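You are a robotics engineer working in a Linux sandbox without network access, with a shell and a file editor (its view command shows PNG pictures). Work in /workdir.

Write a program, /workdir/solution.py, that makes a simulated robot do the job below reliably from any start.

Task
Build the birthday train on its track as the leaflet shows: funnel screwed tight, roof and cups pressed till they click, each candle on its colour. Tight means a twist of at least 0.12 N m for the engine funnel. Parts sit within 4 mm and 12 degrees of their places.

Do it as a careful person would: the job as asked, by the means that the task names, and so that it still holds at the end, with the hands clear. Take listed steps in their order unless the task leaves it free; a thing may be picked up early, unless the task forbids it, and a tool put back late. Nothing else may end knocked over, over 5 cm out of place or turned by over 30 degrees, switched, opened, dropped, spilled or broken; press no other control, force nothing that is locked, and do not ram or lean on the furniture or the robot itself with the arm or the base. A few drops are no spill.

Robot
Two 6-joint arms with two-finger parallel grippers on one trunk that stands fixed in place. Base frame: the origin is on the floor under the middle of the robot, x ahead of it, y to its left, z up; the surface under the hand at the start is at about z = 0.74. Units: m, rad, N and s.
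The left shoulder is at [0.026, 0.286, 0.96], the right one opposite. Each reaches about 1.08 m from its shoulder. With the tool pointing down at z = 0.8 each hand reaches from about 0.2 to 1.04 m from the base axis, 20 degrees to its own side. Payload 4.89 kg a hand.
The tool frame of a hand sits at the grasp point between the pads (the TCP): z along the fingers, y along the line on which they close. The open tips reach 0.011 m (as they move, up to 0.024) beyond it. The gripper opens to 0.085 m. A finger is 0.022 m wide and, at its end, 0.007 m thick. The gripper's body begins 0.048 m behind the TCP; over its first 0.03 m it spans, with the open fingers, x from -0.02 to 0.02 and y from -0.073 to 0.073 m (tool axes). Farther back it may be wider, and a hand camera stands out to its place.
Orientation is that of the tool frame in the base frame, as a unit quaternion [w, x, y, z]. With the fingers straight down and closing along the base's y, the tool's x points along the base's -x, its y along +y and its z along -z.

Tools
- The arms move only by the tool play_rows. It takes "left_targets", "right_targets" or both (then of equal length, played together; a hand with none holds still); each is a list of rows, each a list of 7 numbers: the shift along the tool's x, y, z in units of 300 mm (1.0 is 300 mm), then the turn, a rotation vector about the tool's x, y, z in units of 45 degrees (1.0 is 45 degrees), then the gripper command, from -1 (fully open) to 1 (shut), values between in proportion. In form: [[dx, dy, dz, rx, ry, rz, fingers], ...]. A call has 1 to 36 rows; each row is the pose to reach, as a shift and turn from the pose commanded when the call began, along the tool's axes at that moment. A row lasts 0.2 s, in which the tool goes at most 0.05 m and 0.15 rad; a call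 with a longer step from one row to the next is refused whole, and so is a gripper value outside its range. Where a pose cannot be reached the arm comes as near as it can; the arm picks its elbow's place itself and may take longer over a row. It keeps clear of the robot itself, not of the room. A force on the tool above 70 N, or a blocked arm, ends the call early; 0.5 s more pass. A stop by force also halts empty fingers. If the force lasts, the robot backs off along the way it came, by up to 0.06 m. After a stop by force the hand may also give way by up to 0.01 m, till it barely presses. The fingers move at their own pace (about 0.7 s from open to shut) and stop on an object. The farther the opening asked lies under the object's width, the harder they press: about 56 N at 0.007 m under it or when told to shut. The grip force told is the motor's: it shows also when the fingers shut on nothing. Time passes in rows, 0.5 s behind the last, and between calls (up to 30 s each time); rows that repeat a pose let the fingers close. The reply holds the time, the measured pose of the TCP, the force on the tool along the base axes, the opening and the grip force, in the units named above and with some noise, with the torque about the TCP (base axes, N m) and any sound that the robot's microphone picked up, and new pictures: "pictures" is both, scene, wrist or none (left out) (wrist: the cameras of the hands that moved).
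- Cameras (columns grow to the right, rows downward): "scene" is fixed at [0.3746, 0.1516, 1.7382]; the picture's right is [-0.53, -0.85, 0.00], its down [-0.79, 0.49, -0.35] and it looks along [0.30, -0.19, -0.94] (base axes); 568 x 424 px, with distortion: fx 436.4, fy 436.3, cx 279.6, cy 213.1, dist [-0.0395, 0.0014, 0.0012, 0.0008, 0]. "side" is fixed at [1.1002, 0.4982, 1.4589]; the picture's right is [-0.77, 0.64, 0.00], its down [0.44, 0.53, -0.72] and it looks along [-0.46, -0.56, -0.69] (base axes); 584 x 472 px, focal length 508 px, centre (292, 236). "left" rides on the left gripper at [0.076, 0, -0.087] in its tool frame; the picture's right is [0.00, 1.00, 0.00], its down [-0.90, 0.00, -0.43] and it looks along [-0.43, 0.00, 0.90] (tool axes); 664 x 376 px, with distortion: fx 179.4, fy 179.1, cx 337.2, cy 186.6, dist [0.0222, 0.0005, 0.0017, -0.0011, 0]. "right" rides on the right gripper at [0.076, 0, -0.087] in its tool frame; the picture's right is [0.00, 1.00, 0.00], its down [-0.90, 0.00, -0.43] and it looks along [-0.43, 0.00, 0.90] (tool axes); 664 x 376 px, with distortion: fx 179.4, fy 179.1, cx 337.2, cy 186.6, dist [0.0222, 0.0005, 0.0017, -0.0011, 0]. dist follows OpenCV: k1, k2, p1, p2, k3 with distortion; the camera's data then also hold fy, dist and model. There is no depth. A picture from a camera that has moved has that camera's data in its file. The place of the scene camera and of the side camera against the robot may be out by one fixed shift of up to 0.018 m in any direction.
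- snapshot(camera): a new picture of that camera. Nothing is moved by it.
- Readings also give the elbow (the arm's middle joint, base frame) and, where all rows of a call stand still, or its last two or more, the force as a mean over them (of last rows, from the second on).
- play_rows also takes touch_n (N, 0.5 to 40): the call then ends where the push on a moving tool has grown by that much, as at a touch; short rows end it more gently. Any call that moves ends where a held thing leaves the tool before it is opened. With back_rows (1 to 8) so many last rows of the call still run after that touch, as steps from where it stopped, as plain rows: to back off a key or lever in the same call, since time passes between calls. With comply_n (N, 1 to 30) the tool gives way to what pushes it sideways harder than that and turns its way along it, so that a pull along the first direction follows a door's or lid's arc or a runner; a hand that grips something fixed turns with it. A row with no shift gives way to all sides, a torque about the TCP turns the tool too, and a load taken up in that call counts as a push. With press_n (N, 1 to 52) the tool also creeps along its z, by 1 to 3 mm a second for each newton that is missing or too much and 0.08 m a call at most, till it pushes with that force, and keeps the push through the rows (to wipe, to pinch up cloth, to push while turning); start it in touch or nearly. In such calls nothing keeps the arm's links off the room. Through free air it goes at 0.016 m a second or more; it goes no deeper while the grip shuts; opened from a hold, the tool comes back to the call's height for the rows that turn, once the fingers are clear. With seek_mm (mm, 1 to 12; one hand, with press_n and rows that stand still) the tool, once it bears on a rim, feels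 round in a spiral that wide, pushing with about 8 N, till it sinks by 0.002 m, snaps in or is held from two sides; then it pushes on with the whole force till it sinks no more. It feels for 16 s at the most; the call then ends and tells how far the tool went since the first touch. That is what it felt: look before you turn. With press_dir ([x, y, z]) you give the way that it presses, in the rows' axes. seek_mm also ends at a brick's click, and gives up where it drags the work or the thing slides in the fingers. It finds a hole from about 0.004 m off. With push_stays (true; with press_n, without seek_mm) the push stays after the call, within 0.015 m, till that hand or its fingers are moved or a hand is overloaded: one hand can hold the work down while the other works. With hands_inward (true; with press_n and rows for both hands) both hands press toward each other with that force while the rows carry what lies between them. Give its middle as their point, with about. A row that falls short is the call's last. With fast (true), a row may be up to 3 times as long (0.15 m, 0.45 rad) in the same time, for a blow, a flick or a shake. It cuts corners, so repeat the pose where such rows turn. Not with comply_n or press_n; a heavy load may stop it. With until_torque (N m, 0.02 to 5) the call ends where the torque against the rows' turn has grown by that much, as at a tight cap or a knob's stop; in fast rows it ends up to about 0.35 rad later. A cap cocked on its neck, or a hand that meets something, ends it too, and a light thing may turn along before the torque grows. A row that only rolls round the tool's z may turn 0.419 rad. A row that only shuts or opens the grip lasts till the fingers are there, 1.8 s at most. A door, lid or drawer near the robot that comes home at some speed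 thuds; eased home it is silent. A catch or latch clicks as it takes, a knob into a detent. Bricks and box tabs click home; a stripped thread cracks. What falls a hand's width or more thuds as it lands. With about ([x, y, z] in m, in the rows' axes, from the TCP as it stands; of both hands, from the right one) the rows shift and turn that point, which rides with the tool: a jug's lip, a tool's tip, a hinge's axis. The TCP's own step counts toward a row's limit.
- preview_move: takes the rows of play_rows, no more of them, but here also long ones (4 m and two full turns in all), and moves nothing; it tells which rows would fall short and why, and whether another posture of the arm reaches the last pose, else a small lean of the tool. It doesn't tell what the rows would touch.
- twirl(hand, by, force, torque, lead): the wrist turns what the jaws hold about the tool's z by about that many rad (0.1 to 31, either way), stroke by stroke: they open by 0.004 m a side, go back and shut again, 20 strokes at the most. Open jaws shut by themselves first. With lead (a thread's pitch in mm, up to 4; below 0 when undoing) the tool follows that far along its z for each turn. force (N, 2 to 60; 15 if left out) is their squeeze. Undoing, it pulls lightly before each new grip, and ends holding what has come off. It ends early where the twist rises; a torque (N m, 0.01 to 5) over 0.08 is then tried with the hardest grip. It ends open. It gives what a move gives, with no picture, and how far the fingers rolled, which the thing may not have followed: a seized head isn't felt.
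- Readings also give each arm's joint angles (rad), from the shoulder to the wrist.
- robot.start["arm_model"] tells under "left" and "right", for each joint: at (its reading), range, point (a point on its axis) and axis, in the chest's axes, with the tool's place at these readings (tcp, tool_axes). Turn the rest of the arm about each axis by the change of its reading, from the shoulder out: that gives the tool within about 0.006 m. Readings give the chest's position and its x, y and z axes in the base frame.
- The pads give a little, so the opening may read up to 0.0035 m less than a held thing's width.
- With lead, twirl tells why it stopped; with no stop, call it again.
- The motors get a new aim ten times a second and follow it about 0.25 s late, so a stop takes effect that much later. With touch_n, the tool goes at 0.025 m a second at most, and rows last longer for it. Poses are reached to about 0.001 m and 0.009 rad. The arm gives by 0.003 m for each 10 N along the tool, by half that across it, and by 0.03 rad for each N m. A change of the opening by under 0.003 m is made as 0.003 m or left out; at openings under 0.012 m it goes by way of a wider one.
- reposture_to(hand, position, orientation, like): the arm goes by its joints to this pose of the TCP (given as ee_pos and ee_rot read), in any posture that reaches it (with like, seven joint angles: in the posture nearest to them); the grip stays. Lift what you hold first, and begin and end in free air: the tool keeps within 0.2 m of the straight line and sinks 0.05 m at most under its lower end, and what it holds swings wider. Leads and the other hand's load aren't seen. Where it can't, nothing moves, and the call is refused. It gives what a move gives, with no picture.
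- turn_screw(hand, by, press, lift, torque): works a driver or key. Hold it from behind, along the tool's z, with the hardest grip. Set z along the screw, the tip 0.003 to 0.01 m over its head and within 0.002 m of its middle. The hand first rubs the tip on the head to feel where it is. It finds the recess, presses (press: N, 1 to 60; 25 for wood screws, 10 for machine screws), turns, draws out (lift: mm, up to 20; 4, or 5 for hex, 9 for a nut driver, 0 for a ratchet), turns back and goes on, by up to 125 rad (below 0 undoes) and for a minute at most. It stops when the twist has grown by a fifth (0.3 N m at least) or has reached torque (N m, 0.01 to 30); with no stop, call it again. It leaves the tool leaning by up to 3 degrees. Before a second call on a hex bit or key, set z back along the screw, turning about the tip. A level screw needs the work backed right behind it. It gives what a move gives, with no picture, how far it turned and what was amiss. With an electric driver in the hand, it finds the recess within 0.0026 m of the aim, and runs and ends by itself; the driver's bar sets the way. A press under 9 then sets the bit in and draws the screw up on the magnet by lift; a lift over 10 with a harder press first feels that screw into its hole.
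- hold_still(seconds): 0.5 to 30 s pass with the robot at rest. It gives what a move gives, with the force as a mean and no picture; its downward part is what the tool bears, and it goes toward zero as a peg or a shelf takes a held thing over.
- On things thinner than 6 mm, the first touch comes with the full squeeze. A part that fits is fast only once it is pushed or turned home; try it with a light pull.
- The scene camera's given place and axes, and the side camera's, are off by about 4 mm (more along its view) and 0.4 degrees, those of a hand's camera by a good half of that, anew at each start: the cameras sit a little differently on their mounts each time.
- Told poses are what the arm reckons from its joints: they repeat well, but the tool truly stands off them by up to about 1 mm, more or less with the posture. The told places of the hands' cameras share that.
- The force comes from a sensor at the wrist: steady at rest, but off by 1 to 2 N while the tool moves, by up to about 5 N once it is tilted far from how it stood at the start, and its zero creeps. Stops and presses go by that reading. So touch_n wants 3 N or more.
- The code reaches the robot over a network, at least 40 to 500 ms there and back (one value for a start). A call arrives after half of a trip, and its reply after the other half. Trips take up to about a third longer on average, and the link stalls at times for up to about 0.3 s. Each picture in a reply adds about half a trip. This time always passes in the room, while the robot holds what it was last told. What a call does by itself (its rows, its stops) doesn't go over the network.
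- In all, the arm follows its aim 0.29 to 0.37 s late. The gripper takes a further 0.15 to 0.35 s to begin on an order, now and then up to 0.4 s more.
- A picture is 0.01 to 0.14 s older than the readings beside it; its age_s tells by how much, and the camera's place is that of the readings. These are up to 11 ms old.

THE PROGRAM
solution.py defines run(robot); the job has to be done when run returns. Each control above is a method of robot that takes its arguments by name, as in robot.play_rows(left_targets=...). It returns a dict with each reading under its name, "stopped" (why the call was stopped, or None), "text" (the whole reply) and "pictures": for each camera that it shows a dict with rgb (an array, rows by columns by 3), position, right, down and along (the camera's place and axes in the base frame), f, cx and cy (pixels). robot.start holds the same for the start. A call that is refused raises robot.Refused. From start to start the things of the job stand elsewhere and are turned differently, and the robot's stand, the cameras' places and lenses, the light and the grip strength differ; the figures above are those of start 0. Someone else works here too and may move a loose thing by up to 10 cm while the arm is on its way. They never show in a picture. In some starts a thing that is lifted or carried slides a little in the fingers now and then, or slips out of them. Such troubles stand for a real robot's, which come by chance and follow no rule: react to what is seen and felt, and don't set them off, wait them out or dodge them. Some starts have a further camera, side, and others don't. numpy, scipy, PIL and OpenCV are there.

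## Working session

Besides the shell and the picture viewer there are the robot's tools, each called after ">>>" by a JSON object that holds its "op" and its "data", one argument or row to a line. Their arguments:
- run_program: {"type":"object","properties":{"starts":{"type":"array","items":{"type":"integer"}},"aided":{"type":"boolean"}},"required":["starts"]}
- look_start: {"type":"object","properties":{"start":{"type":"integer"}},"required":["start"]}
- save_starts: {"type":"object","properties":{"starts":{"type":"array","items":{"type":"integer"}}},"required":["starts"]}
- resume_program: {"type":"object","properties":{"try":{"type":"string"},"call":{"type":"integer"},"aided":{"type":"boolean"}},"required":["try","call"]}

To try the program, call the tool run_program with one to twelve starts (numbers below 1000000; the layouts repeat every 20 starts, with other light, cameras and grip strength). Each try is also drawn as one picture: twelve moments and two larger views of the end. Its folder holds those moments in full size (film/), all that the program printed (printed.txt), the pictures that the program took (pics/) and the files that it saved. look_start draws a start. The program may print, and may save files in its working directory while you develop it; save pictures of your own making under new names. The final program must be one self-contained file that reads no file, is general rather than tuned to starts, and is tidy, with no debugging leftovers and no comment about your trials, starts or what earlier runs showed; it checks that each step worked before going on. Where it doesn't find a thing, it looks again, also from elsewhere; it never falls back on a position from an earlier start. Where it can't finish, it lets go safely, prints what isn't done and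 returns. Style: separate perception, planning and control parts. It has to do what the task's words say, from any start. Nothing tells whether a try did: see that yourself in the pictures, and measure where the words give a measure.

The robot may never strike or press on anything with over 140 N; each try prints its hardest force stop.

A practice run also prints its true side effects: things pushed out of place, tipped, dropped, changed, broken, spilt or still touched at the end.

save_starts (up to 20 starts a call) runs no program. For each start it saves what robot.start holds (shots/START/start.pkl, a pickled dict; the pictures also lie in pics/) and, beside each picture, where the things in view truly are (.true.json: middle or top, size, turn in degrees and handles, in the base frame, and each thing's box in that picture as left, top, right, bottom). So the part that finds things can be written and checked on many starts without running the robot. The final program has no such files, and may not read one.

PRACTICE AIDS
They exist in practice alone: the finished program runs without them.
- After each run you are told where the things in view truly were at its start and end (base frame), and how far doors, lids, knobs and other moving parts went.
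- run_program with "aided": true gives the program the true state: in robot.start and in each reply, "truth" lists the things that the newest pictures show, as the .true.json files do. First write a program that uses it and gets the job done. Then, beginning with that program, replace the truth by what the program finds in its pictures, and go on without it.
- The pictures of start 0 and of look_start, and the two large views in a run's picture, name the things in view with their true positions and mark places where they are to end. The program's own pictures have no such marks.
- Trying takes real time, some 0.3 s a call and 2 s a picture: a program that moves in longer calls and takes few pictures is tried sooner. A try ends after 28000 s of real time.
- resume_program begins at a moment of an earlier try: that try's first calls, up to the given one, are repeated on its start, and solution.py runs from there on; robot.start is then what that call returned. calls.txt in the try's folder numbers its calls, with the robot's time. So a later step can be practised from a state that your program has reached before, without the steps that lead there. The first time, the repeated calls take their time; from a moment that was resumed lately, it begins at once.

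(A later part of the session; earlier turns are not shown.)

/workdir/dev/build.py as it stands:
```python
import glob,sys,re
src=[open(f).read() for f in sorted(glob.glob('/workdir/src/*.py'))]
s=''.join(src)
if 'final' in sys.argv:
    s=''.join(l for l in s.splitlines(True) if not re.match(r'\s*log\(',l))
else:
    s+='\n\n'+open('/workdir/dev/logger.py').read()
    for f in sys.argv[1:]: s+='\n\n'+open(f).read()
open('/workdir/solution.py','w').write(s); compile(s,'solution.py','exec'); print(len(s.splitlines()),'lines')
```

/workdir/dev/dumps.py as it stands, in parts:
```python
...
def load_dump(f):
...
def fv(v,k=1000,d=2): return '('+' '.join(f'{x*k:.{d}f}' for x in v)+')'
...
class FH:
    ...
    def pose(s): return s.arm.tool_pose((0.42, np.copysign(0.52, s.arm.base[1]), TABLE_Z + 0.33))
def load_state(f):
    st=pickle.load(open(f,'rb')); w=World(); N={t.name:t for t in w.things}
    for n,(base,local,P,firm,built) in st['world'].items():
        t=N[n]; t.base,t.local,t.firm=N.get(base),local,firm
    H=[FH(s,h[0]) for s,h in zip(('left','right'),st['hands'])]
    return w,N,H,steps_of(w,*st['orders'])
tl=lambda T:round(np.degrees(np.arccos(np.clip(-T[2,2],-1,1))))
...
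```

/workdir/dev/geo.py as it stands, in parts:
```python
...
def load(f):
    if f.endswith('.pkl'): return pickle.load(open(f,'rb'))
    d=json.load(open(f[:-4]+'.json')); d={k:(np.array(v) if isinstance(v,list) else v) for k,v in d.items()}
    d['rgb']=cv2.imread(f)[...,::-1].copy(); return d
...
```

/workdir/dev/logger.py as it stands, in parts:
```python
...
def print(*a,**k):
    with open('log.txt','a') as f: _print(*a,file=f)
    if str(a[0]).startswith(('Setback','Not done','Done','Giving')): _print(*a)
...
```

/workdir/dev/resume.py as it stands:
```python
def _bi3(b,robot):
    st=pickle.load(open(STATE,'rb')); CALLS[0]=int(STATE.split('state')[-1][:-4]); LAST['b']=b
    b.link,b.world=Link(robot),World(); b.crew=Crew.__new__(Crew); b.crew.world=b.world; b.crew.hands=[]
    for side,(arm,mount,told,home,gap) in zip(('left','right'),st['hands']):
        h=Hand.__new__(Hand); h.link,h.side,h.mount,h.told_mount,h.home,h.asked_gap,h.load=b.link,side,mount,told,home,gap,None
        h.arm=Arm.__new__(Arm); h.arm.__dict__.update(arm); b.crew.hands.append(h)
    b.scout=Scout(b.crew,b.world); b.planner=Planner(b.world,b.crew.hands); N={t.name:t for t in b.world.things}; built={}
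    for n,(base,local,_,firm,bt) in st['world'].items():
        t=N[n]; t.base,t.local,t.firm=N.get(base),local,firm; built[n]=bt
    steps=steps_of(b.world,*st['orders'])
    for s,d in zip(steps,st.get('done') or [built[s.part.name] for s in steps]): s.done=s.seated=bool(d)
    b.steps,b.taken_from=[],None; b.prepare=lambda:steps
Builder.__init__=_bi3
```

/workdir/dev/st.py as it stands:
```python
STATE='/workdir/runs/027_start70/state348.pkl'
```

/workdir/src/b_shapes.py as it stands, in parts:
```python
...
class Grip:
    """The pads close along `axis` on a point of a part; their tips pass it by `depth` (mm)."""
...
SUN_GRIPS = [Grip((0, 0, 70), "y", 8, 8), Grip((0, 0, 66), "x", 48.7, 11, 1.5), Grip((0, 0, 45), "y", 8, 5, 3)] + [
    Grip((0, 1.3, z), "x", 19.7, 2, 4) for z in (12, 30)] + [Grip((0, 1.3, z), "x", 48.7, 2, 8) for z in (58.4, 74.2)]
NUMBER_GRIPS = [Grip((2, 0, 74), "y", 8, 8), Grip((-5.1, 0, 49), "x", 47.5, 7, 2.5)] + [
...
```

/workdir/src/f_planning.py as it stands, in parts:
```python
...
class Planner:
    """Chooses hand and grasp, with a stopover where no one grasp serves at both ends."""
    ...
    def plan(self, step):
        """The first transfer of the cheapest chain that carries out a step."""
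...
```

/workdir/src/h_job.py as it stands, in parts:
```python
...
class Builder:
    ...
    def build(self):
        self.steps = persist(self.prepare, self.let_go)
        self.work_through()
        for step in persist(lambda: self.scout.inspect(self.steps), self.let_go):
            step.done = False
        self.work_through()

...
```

View /workdir/runs/028_start70/film.png

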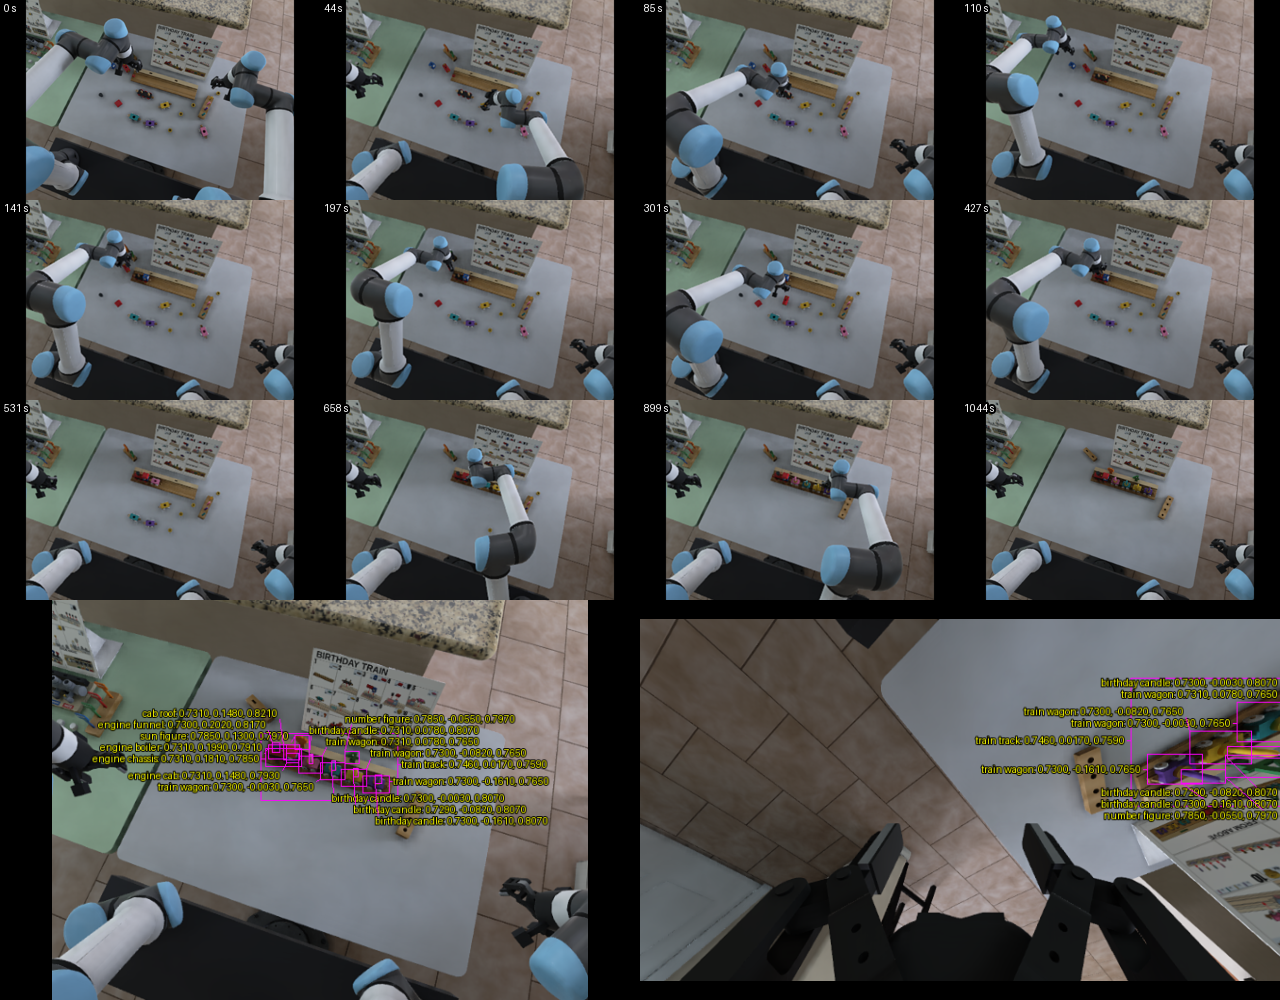

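```bash
cd /workdir; cat > dev/nth.py <<'E'
import sys,glob,pickle
k=int(sys.argv[1])
for d in sorted(sum([glob.glob(a) for a in sys.argv[2:]],[])):
    for f in sorted(glob.glob(d+'/state*.pkl'),key=lambda f:int(f.split('state')[1][:-4])):
        st=pickle.load(open(f,'rb'))
        if sum(st.get('done') or [])==k: print(f); break
E
python dev/nth.py 17 'runs/027*' 'runs/026*'; cat dev/logger.py | head -120
```

```text
runs/026_start56/state293.pkl
runs/026_start57/state304.pkl
runs/026_start58/state328.pkl
runs/026_start59/state292.pkl
runs/026_start60/state286.pkl
runs/026_start61/state295.pkl
runs/026_start62/state396.pkl
runs/026_start63/state312.pkl
runs/026_start64/state291.pkl
runs/026_start65/state295.pkl
runs/026_start66/state303.pkl
runs/026_start67/state324.pkl
runs/027_start68/state296.pkl
runs/027_start69/state306.pkl
runs/027_start70/state348.pkl
runs/027_start71/state292.pkl
runs/027_start72/state302.pkl
runs/027_start73/state331.pkl
runs/027_start74/state360.pkl
runs/027_start75/state297.pkl
runs/027_start76/state294.pkl
runs/027_start77/state357.pkl
runs/027_start78/state325.pkl
runs/027_start79/state290.pkl
import pickle, time
_N=[0]
_print=print
def print(*a,**k):
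    with open('log.txt','a') as f: _print(*a,file=f)
    if str(a[0]).startswith(('Setback','Not done','Done','Giving')): _print(*a)
def _f(v,k=1000,d=2): return '('+' '.join(f'{x*k:.{d}f}' for x in v)+')'
def _d(A,B):
    return _f(A[:3,3]-B[:3,3])+_f(rotvec_of(A[:3,:3]@B[:3,:3].T),57.3)
def _ov(view,placed,centre,half=70,s=3,name=''):
    pts=[]
    for i,(so,T) in enumerate(placed):
        if np.linalg.norm(apply(T,so.centre)-centre)>so.radius+.06: continue
        e=visible_edges(view,so,T,placed[:i]+placed[i+1:],most=400)
        if len(e.points): pts.append(view.project(apply(T,e.points)))
    c=view.project(np.array(centre)); lo=np.clip(c-half,0,np.maximum(view.size-2*half,0)).astype(int); hi=lo+2*half
    im=np.clip(view.rgb[lo[1]:hi[1],lo[0]:hi[0],::-1]*150,0,255).astype(np.uint8)
    im=cv2.resize(im,None,fx=s,fy=s,interpolation=cv2.INTER_CUBIC)
    for P in pts:
        for u in ((P-lo+.5)*s-.5).round().astype(int):
            if 0<=u[0]<im.shape[1] and 0<=u[1]<im.shape[0]: im[u[1],u[0]]=(0,255,0)
    cv2.putText(im,name,(2,12),0,0.45,(0,0,255),1)
    return im
def _save(name,views,placed,centre,**k):
    _N[0]+=1
    cv2.imwrite(f'ov{_N[0]:03d}_{name.replace(" ","_")}.jpg',np.hstack([_ov(v,placed,centre,name=name,**k) for v in views]))
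def _extra(hand):
    t=hand.link.reading['text'].split('\n')
    return ' | '.join(l for l in t if not l.startswith(('left','right','chest','t:'))).replace("the force on the tool changed by as much as was asked; the commanded pose now lies on the row's line, as far along as the tool got",'touch')[:300]
_fit=fit_bodies; LAST={}
def fit_bodies(views,bodies,*a,**k):
    old=[b.pose for b in bodies]; r=_fit(views,bodies,*a,**k)
    LAST['fit']=' '.join(f'm{b.match:.2f}{_d(b.pose,o)}' for b,o in zip(bodies,old)); return r
_bf=best_fit
def best_fit(views,gs,*a,**k):
    old=[b.pose for b in gs]; r=_bf(views,gs,*a,**k)
    LAST['fit']=' '.join(f'*m{b.match:.2f}{_d(b.pose,o)}' if b is r else f'm{b.match:.2f}' for b,o in zip(gs,old)); return r
def log(what,*a):
    if what=='calibrate':
        hand,target,views,e=a; print('CAL',hand.side,target.name,LAST['fit'],e is not None and _f(e[:3,3])+_f(rotvec_of(e),57.3))
    elif what=='leaflet':
        print('LEAF',a[1],LAST['fit']); _dump('leaf',[a[0]],a[2])
    elif what=='setback':
        b=LAST['b']; b.hands=b.crew.hands; print('  SETBACK call',CALLS[0],'t',b.link.reading['t'],[(h.side,h.load and h.load.name,_f(h.pose[:3,3],1,3),h.gap,h.asked_gap) for h in b.hands],_extra(b.hands[0]))
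    elif what=='survey': print('SURVEY missing',[t.name for t in a[0].missing()])
    elif what=='search':
        print('  search missing',[t.name for t in a[0].missing()]); _dump('search',[a[2]],a[0])
    elif what=='rack': print('    rack',a[0].name,_f(a[1][:3,3],1,3),'%.2f %.2f'%a[2:])
    elif what=='spot': print('    spot',_f(a[0],1,3),'%.3f'%a[1])
    elif what=='anyhow':
        t,views,bodies,merits,spot,world=a; o=np.argsort(merits)[::-1]
        print('  anyhow',t.name,len(views),*['%.2f/%.2f up%.2f'%(merits[k],bodies[k].match,bodies[k].pose[2,2]) for k in o[:5]],len(o) and _f(apply(bodies[o[0]].pose,t.solid.centre),1,3),'cpu %.0f'%time.process_time(),flush=True)
        _save('anyhow '+t.name,views,world.solids(t)+(bodies[o[0]].placed() if len(o) else []),spot,half=50); _dump('anyhow',views,world,(t.name,spot,len(o) and bodies[o[0]].pose))
    elif what=='move':
        if VERBOSE: print('    move',_d(a[0].pose,a[1]))
    elif what=='pick':
        part,views,seen,world=a; print('--',part.name,'seen',seen,LAST['fit'],_f(part.pose[:3,3],1,3)); _save('pick '+part.name,views,world.solids(),part.middle); _dump('pick',views,world)
    elif what=='grip':
        hand,tr=a; print('  grip',hand.side,tr.grasp.grip.axis,'tilt %.0f gap %.1f'%(np.degrees(np.arccos(min(1,-hand.pose[2,2]))),hand.gap*1000),'F',_f(hand.force,1,1),'N',hand.link.reading[hand.side+'_grasp_force'],'' if tr.step.base else 'STOPOVER')
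    elif what=='fit': LAST['bodies']=[a[0]]
    elif what=='refit': LAST['bodies'].append(a[0])
    elif what=='inhand':
        hand,part,body,view,world=a; bodies=LAST['bodies']; d=inverse(hand.pose); c=pose(part.solid.centre)
        print('  inhand',*['%sm%.2f%s'%('*'*(b is body),b.match,_d(d@b.pose@c,part.local@c)) for b in bodies],'gap %.1f'%(hand.gap*1000)); _save('inhand '+part.name,[view],body.placed()+world.solids(part),part.middle); _dump('inhand',[view],world,hand.pose)
    elif what=='target':
        step,views,seen,world=a; print('  target',seen,LAST['fit']); _save('target '+step.part.name,views,world.solids(step.part),step.goal()[:3,3]); _dump('target',views,world)
    elif what in('felt','sought','pressed','twirled','dragged'):
        if what=='dragged': print('  drag by',_f(a[2],d=0))
        hand,T=a[:2]; r=hand.link.reading; print('  '+what,_d(hand.pose,T),'F',_f(hand.force,1,1),'M',r[hand.side+'_wrist_torque'],'gap %.1f'%(hand.gap*1000),_extra(hand))
    elif what=='placed':
        p,b,views,world=a; c=pose(p.solid.centre); print('  placed' if len(views)<3 else '  final',p.name,'m%.2f'%b.match,'REFUTED'*int(b.is_refuted),_d(inverse(world.track.pose)@b.pose@c,inverse(world.track.pose)@p.pose@c),_f((inverse(world.track.pose)@b.pose)[:2,3],d=1) if p.kind.coupling else '')
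        if len(views)<3: _save('placed '+p.name,views,world.solids(p)+b.placed(),p.middle); _dump('placed',views,world)
    elif what=='inspect':
        _dump('inspect',a[2],a[0]); _save('inspect',a[2],a[0].solids(),apply(a[0].track.pose,(.22,0,0)),half=180,s=1)
    elif what=='begin':
        b=a[0]; steps=b.steps; b.hands=b.crew.hands
        if LAST.get('call')==CALLS[0]: return
        LAST['call']=CALLS[0]; print('  t',b.link.reading['t'],'cpu %.0f'%time.process_time(),'call',CALLS[0],flush=True)
        pickle.dump(dict(world=_state(b.world),hands=[(h.arm.__dict__,h.mount,h.told_mount,h.home,h.asked_gap) for h in b.hands],
            done=[s.done for s in steps],orders=([s.part.name.split()[0] for s in steps[5:9]],[s.part.kind.colour for s in steps[:-3:-1]])),open(f'state{CALLS[0]}.pkl','wb'))
VERBOSE=0; CALLS=[0]
def _state(world): return {t.name:(getattr(t.base,'name',getattr(t.base,'side',None)),t.local,t.pose if t.known else None,t.firm,None) for t in world.things}
def _dump(name,views,world,extra=None):
    pickle.dump(dict(world=_state(world),extra=extra,views=[dict(pic=v.pic,camera=v.camera,gap=v.gap,tool=v.blockers[0][1]) for v in views]),open(f'd{_N[0]:03d}_{name}_{CALLS[0]}.pkl','wb'))
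_view=Hand.view
def _view2(s):
    v=_view(s); p=s.link.reading['pictures'][s.side]; v.pic={k:p[k] for k in('f','fy','cx','cy','dist')}; v.pic['png']=cv2.imencode('.jpg',p['rgb'],[1,97,cv2.IMWRITE_JPEG_SAMPLING_FACTOR,cv2.IMWRITE_JPEG_SAMPLING_FACTOR_444])[1]; v.gap=s.gap; return v
Hand.view=_view2
_call=Link.call
def _call2(s,name,**k):
    r=_call(s,name,**k); CALLS[0]+=1
    if 'heard' in r['text'] and 'snap' not in r['text']: print('   HEARD',[l for l in r['text'].split('\n') if 'heard' in l],'call',CALLS[0])
    return r
Link.call=_call2
_bi=Builder.__init__
def _bi2(s,robot): _bi(s,robot); LAST['b']=s
Builder.__init__=_bi2

def heading(T): return np.arctan2(T[1, 0], T[0, 0])
```

```bash
cd /workdir; python - <<'E'
import re
f='src/b_shapes.py'; s=open(f).read()
s=s.replace('Grip((0, 1.3, z), "x", 48.7, 2, 8) for z in (58.4, 74.2)]','Grip((0, 1.3, z), "x", 48.7, 2, 16) for z in (58.4, 74.2)]')
open(f,'w').write(s)
E
cat > dev/rs.sh <<'E'
#!/bin/bash
# rs.sh RUN CALL "DROPS" [TILT] [WHERE]
echo "STATE='/workdir/runs/$1/state$2.pkl'; DROP=($3); PDROP=1; TILT=${4:-.4}; WHERE=(${5:-.2,.8})" > dev/st.py; python dev/build.py dev/st.py dev/resume.py dev/drops.py
E
chmod +x dev/rs.sh; dev/rs.sh 027_start70 348 "'sun','number'"
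```

```text
2510 lines
```

>>> {"op": "resume_program", "data": {
  "try": "027_start70",
  "call": 348
}}

```text
start 70: the program ran to its end; ended at 1461 s after 165 calls; force stops 0; side effects: none; picture: runs/029_start70/film.png
truly, at the start (base frame, m): train track middle [0.746, 0.017, 0.759], turned -90.0 degrees; engine chassis middle [0.623, 0.122, 0.774], turned -94.0 degrees; engine boiler middle [0.773, 0.32, 0.758], turned 52.0 degrees; engine cab middle [0.759, 0.427, 0.76], turned -11.0 degrees; train wagon middle [0.497, -0.333, 0.754], turned 34.0 degrees; birthday candle middle [0.684, -0.314, 0.78], turned -101.0 degrees; train wagon middle [0.445, 0.134, 0.754], turned -91.0 degrees; birthday candle middle [0.602, -0.299, 0.78], turned -101.0 degrees; train wagon middle [0.587, -0.038, 0.754], turned -55.0 degrees; birthday candle middle [0.726, -0.322, 0.78], turned -101.0 degrees; train wagon middle [0.439, 0.019, 0.754], turned -75.0 degrees; birthday candle middle [0.643, -0.306, 0.78], turned -101.0 degrees; sun figure middle [0.909, 0.366, 0.791], turned -119.0 degrees; number figure middle [0.878, 0.309, 0.791], turned -119.0 degrees; engine funnel middle [0.52, 0.411, 0.754], turned -121.0 degrees; cab roof middle [0.504, 0.276, 0.747], turned -32.0 degrees
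truly, at the end (base frame, m): train track middle [0.746, 0.017, 0.759], turned -90.0 degrees; engine chassis middle [0.731, 0.181, 0.785], turned -89.0 degrees; engine boiler middle [0.731, 0.199, 0.791], turned -89.0 degrees; engine cab middle [0.731, 0.148, 0.793], turned 1.0 degrees; train wagon middle [0.731, 0.078, 0.765], turned -90.0 degrees; birthday candle middle [0.731, 0.078, 0.807], turned -75.0 degrees; train wagon middle [0.73, -0.003, 0.765], turned -89.0 degrees; birthday candle middle [0.73, -0.003, 0.807], turned -74.0 degrees; train wagon middle [0.73, -0.082, 0.765], turned -90.0 degrees; birthday candle middle [0.729, -0.082, 0.807], turned -90.0 degrees; train wagon middle [0.73, -0.161, 0.765], turned -90.0 degrees; birthday candle middle [0.73, -0.161, 0.807], turned -90.0 degrees; sun figure middle [0.785, 0.13, 0.797], turned 90.0 degrees; number figure middle [0.785, -0.055, 0.797], turned -90.0 degrees; engine funnel middle [0.73, 0.202, 0.817], turned -156.0 degrees; cab roof middle [0.731, 0.148, 0.821], turned 1.0 degrees
Setback: practice drop of the number
Setback: practice drop of the sun
Setback: the sun slipped out of the fingers
Setback: the sun slipped out of the fingers
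Giving up: end of practice
Done: the train is built
```

```bash
cd /workdir; grep -v "final\|spot" runs/029_start70/log.txt | cut -c1-200
```

```text
  t 900.4 cpu 1 call 348
-- number seen True m0.82 *m0.84(-0.75 -0.09 0.24)(0.11 0.15 -1.19) m0.49 (0.875 0.305 0.746)
  grip left y tilt 0 gap 8.2 F (-0.6 0.0 0.0) N 48.6 
DROP number (0.822 0.068 0.830) up 0.97
Setback: practice drop of the number
  SETBACK call 357 t 918.2 [('left', None, '(0.814 0.054 0.872)', 0.0279, 0.028200000000000003), ('right', None, '(0.419 -0.520 1.070)', 0.0204, 0.02)] 
  anyhow number 5 1.65/0.75 up0.00 1.07/0.39 up-0.00 1.00/0.38 up0.00 0.94/0.29 up0.06 0.92/0.32 up-0.02 (0.799 0.099 0.769) cpu 20
-- number seen True *m0.71(0.15 -0.13 0.08)(0.15 0.34 0.29) m0.71 (0.838 0.073 0.769)
  grip left x tilt 0 gap 47.9 F (-0.8 0.2 0.2) N 41.7 STOPOVER
  inhand *m0.82(0.08 -0.06 -0.02)(0.05 0.11 0.20) gap 47.9
  felt (0.19 -0.40 -3.17)(-0.32 -0.19 0.30) F (-0.5 0.2 0.8) M [-0.01, -0.1, 0.0] gap 47.9 stopped in row 10 (left hand): touch
  placed number m0.89  (0.11 0.30 -2.39)(0.12 1.80 0.35) 
  anyhow number 5 1.70/0.82 up0.00 1.01/0.40 up-0.00 0.38/0.32 up-0.04 0.37/0.26 up0.00 0.17/0.25 up0.15 (0.500 0.100 0.744) cpu 44
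-- number seen True *m0.90(-0.02 0.54 0.38)(0.09 -0.03 -0.16) m0.90 (0.495 0.054 0.744)
  grip left x tilt 40 gap 47.9 F (0.5 -0.2 -1.0) N 48.5 STOPOVER
  inhand *m0.87(-0.53 0.07 -0.30)(-0.04 -0.04 -0.01) gap 47.9
  felt (-0.18 0.17 0.38)(-0.10 0.11 -0.00) F (0.9 -0.6 -0.5) M [-0.16, 0.08, -0.09] gap 47.9 stopped in row 10 (left hand): touch
  placed number m0.89  (0.23 0.23 0.37)(0.03 -0.30 -0.62) 
-- number seen True *m0.97(-0.08 -0.46 -0.10)(0.05 -0.01 0.26) m0.97 m0.65 (0.505 0.100 0.740)
  grip left y tilt 0 gap 8.2 F (-0.5 0.5 -0.3) N 48.8 
  inhand *m0.79(0.12 0.12 -0.06)(0.03 0.08 0.00) gap 8.2
  target True m0.63(0.93 0.05 -0.03)(-0.01 0.01 -0.06)
  felt (-0.46 0.30 -0.13)(-0.17 -0.03 0.10) F (-0.3 0.3 0.8) M [-0.06, -0.11, 0.0] gap 8.2 stopped in row 15 (left hand): touch
  placed number m0.93  (0.21 0.01 0.55)(0.86 -0.77 0.33) 
  t 1079.6 cpu 56 call 406
-- sun seen True *m0.95(0.56 0.03 -0.52)(-0.06 0.00 0.43) m0.95 (0.909 0.367 0.744)
  grip left y tilt 0 gap 8.2 F (-0.6 0.2 0.1) N 49.1 
DROP sun (0.807 0.184 0.827) up 0.98
Setback: practice drop of the sun
  SETBACK call 415 t 1099.0 [('left', None, '(0.816 0.186 0.867)', 0.0279, 0.028200000000000003), ('right', None, '(0.420 -0.520 1.070)', 0.0204, 0.02)] 
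  anyhow sun 5 1.72/0.83 up-0.00 1.71/0.83 up-0.00 0.50/0.30 up0.10 0.48/0.33 up0.28 0.37/0.22 up-0.31 (0.856 0.205 0.744) cpu 72
-- sun seen True m0.88 *m0.89(-1.97 -0.04 0.82)(-0.10 0.56 -0.42) (0.810 0.199 0.744)
  grip left x tilt 0 gap 20.1 F (-0.4 0.2 0.3) N 39.2 STOPOVER
Setback: the sun slipped out of the fingers
  SETBACK call 434 t 1168.7 [('left', 'sun', '(0.797 0.198 0.903)', 0.0109, 0.010699999999999998), ('right', None, '(0.420 -0.520 1.070)', 0.0204, 0.02)] stopped in row 6 (left hand): the held thing l
  anyhow sun 5 1.76/0.86 up-0.00 1.76/0.86 up-0.00 1.75/0.85 up-0.00 0.52/0.29 up0.27 0.41/0.21 up-0.36 (0.851 0.202 0.744) cpu 101
-- sun seen True m0.91 *m0.92(-0.68 0.48 0.68)(0.13 0.25 -0.16) (0.805 0.209 0.744)
  grip left x tilt 0 gap 20.1 F (-0.2 0.2 0.2) N 41.7 STOPOVER
  inhand *m0.73(-0.59 0.00 -0.22)(0.01 0.16 0.01) m0.70(-0.37 0.02 -1.01)(0.00 0.11 0.02) m0.74(-0.09 0.02 -1.13)(0.00 1.43 0.06) gap 20.1
  felt (0.29 -0.13 -3.83)(-0.21 0.02 0.26) F (-0.6 0.3 0.3) M [-0.07, -0.13, 0.02] gap 20.1 stopped in row 10 (left hand): touch
  placed sun m0.92  (1.49 0.50 -2.00)(-0.05 -1.92 -0.15) 
  anyhow sun 5 1.78/0.88 up0.00 1.77/0.87 up0.00 1.77/0.87 up0.00 0.36/0.20 up-0.64 0.27/0.14 up0.08 (0.501 0.199 0.744) cpu 125
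-- sun seen True *m0.85(-0.01 0.45 -1.33)(1.56 0.23 0.18) m0.85 (0.501 0.154 0.744)
  grip left x tilt 50 gap 49.3 F (1.2 0.2 -0.9) N 47.7 
  inhand *m0.76(0.27 -0.02 0.30)(0.05 0.05 -0.05) m0.80(0.29 -0.06 0.60)(0.04 0.01 -0.04) m0.83(0.76 -0.03 0.51)(-0.04 2.75 0.03) gap 49.3
  target True m0.81(-0.78 0.15 0.13)(-0.04 -0.01 -0.01)
Setback: the sun slipped out of the fingers
  SETBACK call 466 t 1294.1 [('left', 'sun', '(0.765 0.131 0.865)', 0.0377, 0.039700000000000006), ('right', None, '(0.420 -0.520 1.070)', 0.0204, 0.02)] stopped in row 2 (left hand): the held thing l
  placed sun m0.00 REFUTED (0.02 0.01 -0.00)(0.05 -0.02 -0.03) 
  anyhow sun 5 1.72/0.83 up-0.01 0.99/0.49 up0.13 0.63/0.39 up0.11 0.53/0.27 up-0.45 0.31/0.11 up0.11 (0.909 0.217 0.744) cpu 154
-- sun seen True m0.86 *m0.87(-0.25 -0.16 0.95)(0.61 -0.40 -0.05) (0.925 0.260 0.744)
  grip left x tilt 0 gap 20.1 F (-0.5 0.3 0.0) N 41.6 STOPOVER
  inhand *m0.74(-0.22 -0.00 -0.03)(0.00 0.16 0.05) m0.76(-0.29 0.00 0.14)(0.00 0.11 0.04) m0.74(-0.11 -0.01 -0.15)(0.00 0.59 0.08) gap 20.1
  felt (0.29 0.24 -3.62)(0.18 -0.06 0.14) F (-0.2 0.3 0.4) M [-0.06, -0.06, -0.01] gap 20.1 stopped in row 10 (left hand): touch
  placed sun m0.89  (0.47 0.05 -1.50)(-0.06 -2.59 -0.24) 
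  anyhow sun 5 1.77/0.87 up-0.00 1.76/0.87 up-0.00 1.70/0.80 up-0.01 1.55/0.67 up0.03 0.47/0.24 up0.20 (0.500 0.200 0.744) cpu 180
-- sun seen True m0.83 *m0.83(0.56 0.12 -1.61)(1.66 0.11 0.17) (0.500 0.154 0.744)
  grip left x tilt 50 gap 49.3 F (1.3 0.8 -0.9) N 39.7 
  inhand *m0.68(0.21 0.19 0.23)(-0.41 0.02 0.35) m0.70(0.19 0.17 0.49)(-0.39 -0.03 0.34) m0.77(-0.37 0.14 1.38)(-0.31 -1.64 0.27) gap 49.3
  target True m0.76(-1.23 0.11 0.18)(0.01 -0.04 0.07)
  felt (0.53 0.13 -0.86)(-0.06 -0.38 -0.09) F (-0.1 2.8 1.1) M [-0.26, -0.12, -0.25] gap 49.3 stopped in row 15 (left hand): touch
  placed sun m0.79  (-0.05 0.45 -0.81)(0.79 0.49 0.83) 
Giving up: end of practice
Done: the train is built
```

```bash
cd /workdir; export OMP_NUM_THREADS=1; ls runs/029_start70/d*pick*; cat > /tmp/a.py <<'E'
exec(open('/workdir/dev/dumps.py').read())
w0,N0,H,steps=load_state('runs/029_start70/state406.pkl')
for f in sorted(glob.glob('runs/029_start70/d*pick*'))[5:]:
    w,N,views,held=load_dump(f)
    for n in N: N0[n].base,N0[n].local=N0.get(getattr(N[n].base,'name',None)),N[n].local
    P=Planner(w0,H); s=steps[18]; t0=time.process_time(); p=P.plan(s)
    print(f,fv(s.part.pose[:3,3]),p.grasp.grip,p.grasp.penalty,tl(p.pick.tool),tl(p.place.tool),'%.1f %.1f %.1f'%(p.cost,p.pick.cost,p.place.cost),p.step is s,time.process_time()-t0)
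E
python /tmp/a.py
```

```text
runs/029_start70/d001_pick_351.pkl
runs/029_start70/d003_pick_366.pkl
runs/029_start70/d007_pick_384.pkl
runs/029_start70/d010_pick_395.pkl
runs/029_start70/d014_pick_409.pkl
runs/029_start70/d016_pick_429.pkl
runs/029_start70/d018_pick_441.pkl
runs/029_start70/d022_pick_458.pkl
runs/029_start70/d027_pick_483.pkl
runs/029_start70/d031_pick_501.pkl
runs/029_start70/d016_pick_429.pkl (810.06 199.00 743.80) Grip(point=(0, 1.3, 12), axis='x', width=19.7, depth=2, penalty=4) 4 0 0 40.5 -0.1 -0.3 False 5.639028089
runs/029_start70/d018_pick_441.pkl (805.48 208.61 743.80) Grip(point=(0, 1.3, 30), axis='x', width=19.7, depth=2, penalty=4) 4 0 0 40.5 -0.1 -0.3 False 5.468346808000001
runs/029_start70/d022_pick_458.pkl (500.65 153.69 743.80) Grip(point=(0, 1.3, 74.2), axis='x', width=48.7, depth=2, penalty=16) 20 50 40 30.8 5.8 4.9 True 4.929123719
runs/029_start70/d027_pick_483.pkl (925.45 259.59 743.80) Grip(point=(0, 1.3, 30), axis='x', width=19.7, depth=2, penalty=4) 4 0 0 40.8 0.1 -0.3 False 5.649486178
runs/029_start70/d031_pick_501.pkl (500.45 154.17 743.80) Grip(point=(0, 1.3, 74.2), axis='x', width=48.7, depth=2, penalty=16) 20 50 40 30.8 5.8 4.9 True 4.529955748999999
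```

```bash
cd /workdir; export OMP_NUM_THREADS=1; python - <<'E'
f='src/b_shapes.py'; s=open(f).read()
s=s.replace(' + [Grip((0, 1.3, z), "x", 48.7, 2, 16) for z in (58.4, 74.2)]','')
open(f,'w').write(s)
E
python dev/build.py; cat dev/lib2.py | head -20; python /tmp/a.py; (timeout 550 python dev/t4.py fall-v 2 30 18 > /tmp/f2.txt 2>&1 &) ; timeout 400 python dev/t4.py fall-v 3 30 18 > /tmp/f3.txt 2>&1; sleep 20; cat /tmp/f2.txt /tmp/f3.txt; cat dev/t8.py
```

```text
2460 lines
import sys,glob,pickle,time; sys.path.insert(0,'/workdir/dev')
for f in sorted(glob.glob('/workdir/src/*.py')):
    exec(compile(open(f).read(),f,'exec'))
from geo import load,tile,ortho
from truth import truth
np.set_printoptions(suppress=True,linewidth=200,precision=4)
def camT(p):
    R=np.column_stack([p['right'],p['down'],p['along']]); u,_,vt=np.linalg.svd(R); return pose(p['position'],u@vt)
def oldview(f,hand):
    p=load(f); v=View(p,camT(p))
    v.blockers=[(finger_shapes(round(p[h+'_gap']*1000),4 if h==hand else 3),pose(*p[h+'_pose'])) for h in('left','right')]
    v.name=f; return v
def overlay(view,placed,s=2,crop=None,name=''):
    pts=[]
    for i,(so,T) in enumerate(placed):
        e=visible_edges(view,so,T,placed[:i]+placed[i+1:],most=500)
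        if len(e.points): pts.append(view.project(apply(T,e.points)))
    lo=np.zeros(2,int); hi=view.size
    if crop is not None:
        c=view.project(np.array(crop[0])); lo=np.clip(c-crop[1],0,np.maximum(view.size-2*crop[1],0)).astype(int); hi=lo+2*crop[1]
runs/029_start70/d016_pick_429.pkl (810.06 199.00 743.80) Grip(point=(0, 1.3, 12), axis='x', width=19.7, depth=2, penalty=4) 4 0 0 40.5 -0.1 -0.3 False 5.577995249
runs/029_start70/d018_pick_441.pkl (805.48 208.61 743.80) Grip(point=(0, 1.3, 30), axis='x', width=19.7, depth=2, penalty=4) 4 0 0 40.5 -0.1 -0.3 False 5.785514748000001
runs/029_start70/d022_pick_458.pkl (500.65 153.69 743.80) Grip(point=(0, 1.3, 30), axis='x', width=19.7, depth=2, penalty=4) 8 40 50 30.9 4.9 8.4 False 5.074825149000002
runs/029_start70/d027_pick_483.pkl (925.45 259.59 743.80) Grip(point=(0, 1.3, 30), axis='x', width=19.7, depth=2, penalty=4) 4 0 0 40.8 0.1 -0.3 False 6.230241568
runs/029_start70/d031_pick_501.pkl (500.45 154.17 743.80) Grip(point=(0, 1.3, 30), axis='x', width=19.7, depth=2, penalty=4) 8 40 50 30.9 4.9 8.4 False 4.926953459
0 16 sun 1 [-0.206  0.044] [0.94  0.345 0.744] 35 ['lx20p8:30/60', 'ly8p0:0/0'] 4.8
1 5 sun 1 [-0.045 -0.051] [0.87  0.173 0.744] -167 ['lx20p8:30/60', 'ly8p0:0/0'] 4.5
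2 16 sun 1 [ 0.027 -0.045] [0.852 0.112 0.744] -178 ['rx20p8:30/60', 'ly8p0:0/0'] 4.3
5 17 sun 1 [-0.005 -0.075] [0.852 0.238 0.744] -93 ['lx20p4:0/0', 'lx20p8:50/40', 'ly8p0:0/0'] 9.7
7 14 sun 1 [ 0.127 -0.05 ] [0.975 0.035 0.744] -7 ['drag20(23 229)', 'drag10(-159 60)', 'lx20p8:50/40', 'rx49p2:20/20'] 8.3
8 7 sun 1 [ 0.009 -0.032] [0.884 0.129 0.744] 179 ['lx20p4:0/0', 'lx20p8:40/50', 'ly8p0:0/0'] 9.3
11 6 sun 1 [-0.079  0.012] [0.995 0.23  0.744] 133 ['lx20p8:20/20', 'lx20p8:50/40', 'rx49p2:20/20'] 11.2
12 8 sun 1 [-0.065 -0.01 ] [0.925 0.193 0.744] -164 ['drag0(8 -6)', 'lx20p4:0/0', 'lx20p8:50/40', 'ly8p0:0/0'] 12.0
13 13 sun 1 [ 0.041 -0.106] [0.751 0.273 0.744] -85 ['lx20p4:0/0', 'rx20p8:40/50', 'ly8p0:0/0'] 8.7
14 7 sun 1 [-0.01  -0.045] [0.872 0.148 0.744] -14 ['lx49p6:0/0', 'lx20p8:40/50', 'ly8p0:0/0'] 9.4
15 9 sun 1 [-0.147 -0.082] [0.789 0.211 0.744] 79 ['rx20p8:50/40', 'ly8p0:0/0'] 4.7
16 8 sun 1 [-0.059  0.003] [0.938 0.187 0.744] -165 ['drag0(-10 2)', 'drag0(9 -5)', 'lx20p4:0/0', 'lx20p8:50/40', 'ly8p0:0/0'] 13.6
18 12 sun 1 [-0.108 -0.124] [0.798 0.203 0.744] -4 ['lx20p8:30/60', 'ry8p0:0/0'] 4.6
19 18 sun 1 [-0.056 -0.029] [0.842 0.191 0.744] 45 ['lx20p8:40/50', 'ry8p0:0/0'] 4.5
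20 10 sun 1 [-0.066  0.007] [0.868 0.234 0.744] -122 ['lx20p4:0/0', 'lx20p8:40/50', 'ly8p0:0/0'] 10.9
21 0 sun 1 [-0.186 -0.057] [0.784 0.317 0.744] -179 ['lx20p4:0/0', 'lx20p8:40/50', 'ly8p0:0/0'] 9.2
22 3 sun 1 [-0.058  0.019] [0.874 0.077 0.744] -7 ['lx20p8:30/60', 'ly8p0:0/0'] 5.2
23 7 sun 1 [-0.044 -0.01 ] [0.911 0.179 0.744] -59 ['lx20p4:0/0', 'lx20p8:50/40', 'ly8p0:0/0'] 10.7
24 5 sun 1 [-0.035 -0.046] [0.874 0.163 0.744] -146 ['lx20p4:0/0', 'lx20p8:50/40', 'ly8p0:0/0'] 11.5
25 12 sun 1 [-0.06  -0.154] [0.768 0.155 0.744] -97 ['lx20p4:0/0', 'lx20p8:50/40', 'ry8p0:0/0'] 11.0
26 7 sun 1 [-0.045 -0.014] [0.907 0.18  0.744] -42 ['lx20p4:0/0', 'lx20p8:40/50', 'ly8p0:0/0'] 8.9
27 15 sun 1 [-0.046 -0.046] [0.782 0.167 0.744] 1 ['lx20p8:40/50', 'ry8p0:0/0'] 4.9
28 18 sun 1 [-0.003 -0.043] [0.835 0.137 0.744] 46 ['lx49p6:0/0', 'lx20p8:40/50', 'ry8p0:0/0'] 12.2
29 12 sun 1 [-0.085 -0.154] [0.768 0.18  0.744] -38 ['lx20p8:40/50', 'ry8p0:0/0'] 5.2
('sun', np.int64(1)) n 24 ok 24 transfers 2.8 cpu 8.3 max 13.6
0 16 sun 1 [-0.007 -0.038] [0.859 0.146 0.744] 177 ['lx20p4:0/0', 'lx20p8:50/40', 'ly8p0:0/0'] 12.0
1 1 sun 1 [-0.098 -0.082] [0.738 0.354 0.744] -9 ['lx20p8:40/50', 'ly8p0:0/0'] 4.2
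2 13 sun 1 [ 0.033 -0.121] [0.736 0.281 0.744] 38 ['lx20p8:40/50', 'ly8p0:0/0'] 4.5
3 10 sun 1 [-0.068 -0.001] [0.86  0.236 0.744] 89 ['lx20p4:0/0', 'lx20p8:40/50', 'ly8p0:0/0'] 10.4
4 15 sun 1 [-0.041 -0.061] [0.767 0.161 0.744] 126 ['lx20p8:40/50', 'ry8p0:0/0'] 4.9
5 9 sun 1 [-0.126 -0.031] [0.84  0.191 0.744] -68 ['lx20p4:0/0', 'lx20p8:50/40', 'ly8p0:0/0'] 10.8
6 5 sun 1 [-0.015 -0.037] [0.884 0.143 0.744] 126 ['lx20p8:40/50', 'ly8p0:0/0'] 4.6
7 4 sun 1 [-0.107 -0.031] [0.9   0.304 0.744] 37 ['lx20p8:40/50', 'ly8p0:0/0'] 4.3
8 15 sun 1 [-0.022 -0.058] [0.772 0.142 0.744] -81 ['lx20p4:0/0', 'rx20p8:40/50', 'ry8p0:0/0'] 9.3
9 3 sun 1 [-0.059  0.007] [0.862 0.076 0.744] 6 ['lx20p8:30/60', 'ly8p0:0/0'] 4.7
11 15 sun 1 [-0.065 -0.056] [0.77  0.185 0.744] 20 ['lx20p8:40/50', 'ry8p0:0/0'] 4.6
12 7 sun 1 [-0.035 -0.035] [0.885 0.173 0.744] -107 ['lx49p6:0/0', 'lx20p8:50/40', 'ly8p0:0/0'] 11.0
13 18 sun 1 [-0.029 -0.04 ] [0.834 0.163 0.744] 46 ['lx20p8:30/60', 'ry8p0:0/0'] 4.6
15 10 sun 1 [-0.119 -0.042] [0.818 0.288 0.744] 11 ['lx20p8:50/40', 'ly8p0:0/0'] 4.4
16 9 sun 1 [-0.116 -0.083] [0.788 0.18  0.744] -76 ['drag0(-189 -16)', 'lx20p8:50/40', 'ly8p0:0/0'] 8.3
17 18 sun 1 [-0.021 -0.041] [0.835 0.155 0.744] 136 ['lx20p4:0/0', 'lx20p8:40/50', 'ry8p0:0/0'] 11.7
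18 1 sun 1 [ 0.002 -0.086] [0.737 0.253 0.744] 176 ['lx49p6:0/0', 'lx20p8:40/50', 'ly8p0:0/0'] 9.7
19 2 sun 1 [-0.08  -0.084] [0.801 0.127 0.744] -79 ['lx49p6:0/0', 'lx20p8:50/40', 'ry8p0:0/0'] 12.4
22 19 sun 1 [-0.068 -0.021] [0.874 0.29  0.744] 6 ['lx20p8:30/60', 'ly8p0:0/0'] 4.0
23 17 sun 1 [ 0.005 -0.072] [0.854 0.228 0.744] -113 ['lx49p6:0/0', 'rx20p8:50/40', 'ly8p0:0/0'] 8.8
26 19 sun 1 [-0.073 -0.024] [0.872 0.295 0.744] 3 ['lx20p8:40/50', 'ly8p0:0/0'] 4.6
27 7 sun 1 [ 0.008 -0.027] [0.888 0.129 0.744] 139 ['drag10(141 230)', 'lx20p8:50/40', 'ly8p0:0/0'] 4.7
28 17 sun 1 [-0.018 -0.063] [0.864 0.251 0.744] -67 ['lx49p6:0/0', 'rx20p8:50/40', 'ly8p0:0/0'] 8.5
29 6 sun 1 [-0.071 -0.002] [0.981 0.222 0.744] -164 ['drag20(46 39)', 'lx20p8:40/40', 'lx20p8:50/40', 'rx49p2:20/20'] 13.8
('sun', np.int64(1)) n 24 ok 24 transfers 2.6 cpu 7.5 max 13.8
# why does a plan fail? top-down drawings and counts
exec(open('/workdir/dev/dumps.py').read())
fs=sorted(glob.glob(sys.argv[1])); ims=[]
for f in fs:
    sf,k,T=pickle.load(open(f,'rb')); w,N,H,steps=load_state(sf); P=Planner(w,H)
    for s in steps[:k]: s.part.put(s.goal(),s.base)
    s=steps[k]; t=s.part; t.put(T)
    st=P.station(t,T,P.TAKING); n=c=0; st0=Station(t,T,[],P.TAKING); c0=0; cl=[]
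    for g in grasps_of(t.kind):
        for h in H:
            if st.holds(h,g) and g.is_sound:
                n+=1; a=st.clear_hold(h,g); c+=bool(a); c0+=bool(st0.clear_hold(h,g))
                if a: cl.append((h.side[0],g.grip.axis,g.grip.width,g.penalty,tl(a.tool)))
    print(f,t.name,'reach',n,'free',c0,'clear',c,cl[:3],flush=True)
    im=np.full((300,300,3),255,np.uint8); m=t.middle
    def px(p): return np.round(np.c_[150-(p[:,1]-m[1])*1000,150-(p[:,0]-m[0])*1000]).astype(np.int32)
    for o in w.things:
        if o.known:
            for pc in o.solid.pieces[:o.solid.count]:
                cv2.polylines(im,[cv2.convexHull(px(apply(o.pose,pc.rings.reshape(-1,3))))],True,(0,0,255) if o is t else (90,90,90))
    cv2.putText(im,f.split('_')[-1]+' %.2f %.2f c%d'%(m[0],m[1],c),(5,15),0,.5,(0,0,0)); ims.append(im)
while len(ims)%5: ims.append(np.zeros_like(ims[0]))
cv2.imwrite('/tmp/why.png',np.vstack([np.hstack(ims[i:i+5]) for i in range(0,len(ims),5)]))
```

```bash
cd /workdir; dev/rs.sh 027_start68 296 "'sun','number'" .4 .3,.7
```

```text
2510 lines
```

>>> {"op": "resume_program", "data": {
  "try": "027_start68",
  "call": 296
}}

```text
start 68: the program ran to its end; ended at 1354 s after 188 calls; force stops 0; side effects: none; picture: runs/030_start68/film.png
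truly, at the start (base frame, m): train track middle [0.846, 0.025, 0.759], turned -90.0 degrees; engine chassis middle [0.531, 0.19, 0.774], turned -6.0 degrees; engine boiler middle [0.777, 0.355, 0.758], turned -6.0 degrees; engine cab middle [0.913, 0.433, 0.76], turned 26.0 degrees; train wagon middle [0.727, -0.11, 0.754], turned -79.0 degrees; birthday candle middle [0.762, -0.259, 0.78], turned -91.0 degrees; train wagon middle [0.684, 0.196, 0.754], turned 76.0 degrees; birthday candle middle [0.678, -0.257, 0.78], turned -91.0 degrees; train wagon middle [0.703, 0.078, 0.754], turned 31.0 degrees; birthday candle middle [0.804, -0.259, 0.78], turned -91.0 degrees; train wagon middle [0.589, -0.121, 0.754], turned 10.0 degrees; birthday candle middle [0.72, -0.258, 0.78], turned -91.0 degrees; sun figure middle [0.954, 0.284, 0.791], turned -71.0 degrees; number figure middle [0.975, 0.222, 0.791], turned -71.0 degrees; engine funnel middle [0.552, 0.089, 0.754], turned 78.0 degrees; cab roof middle [0.729, 0.453, 0.747], turned 172.0 degrees
truly, at the end (base frame, m): train track middle [0.846, 0.025, 0.759], turned -90.0 degrees; engine chassis middle [0.829, 0.189, 0.785], turned -89.0 degrees; engine boiler middle [0.828, 0.208, 0.791], turned -89.0 degrees; engine cab middle [0.829, 0.157, 0.793], turned 1.0 degrees; train wagon middle [0.829, 0.087, 0.765], turned -90.0 degrees; birthday candle middle [0.828, 0.087, 0.807], turned 150.0 degrees; train wagon middle [0.829, 0.007, 0.765], turned -90.0 degrees; birthday candle middle [0.829, 0.007, 0.807], turned -76.0 degrees; train wagon middle [0.829, -0.074, 0.765], turned -90.0 degrees; birthday candle middle [0.829, -0.075, 0.807], turned -88.0 degrees; train wagon middle [0.831, -0.155, 0.765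], turned -89.0 degrees; birthday candle middle [0.831, -0.155, 0.807], turned -73.0 degrees; sun figure middle [0.883, 0.139, 0.797], turned 90.0 degrees; number figure middle [0.886, -0.047, 0.797], turned -89.0 degrees; engine funnel middle [0.829, 0.211, 0.817], turned 77.0 degrees; cab roof middle [0.829, 0.157, 0.821], turned -179.0 degrees
Setback: practice drop of the number
Setback: the number gets no nearer to its place
Setback: practice drop of the sun
Giving up: end of practice
Done: the train is built
```

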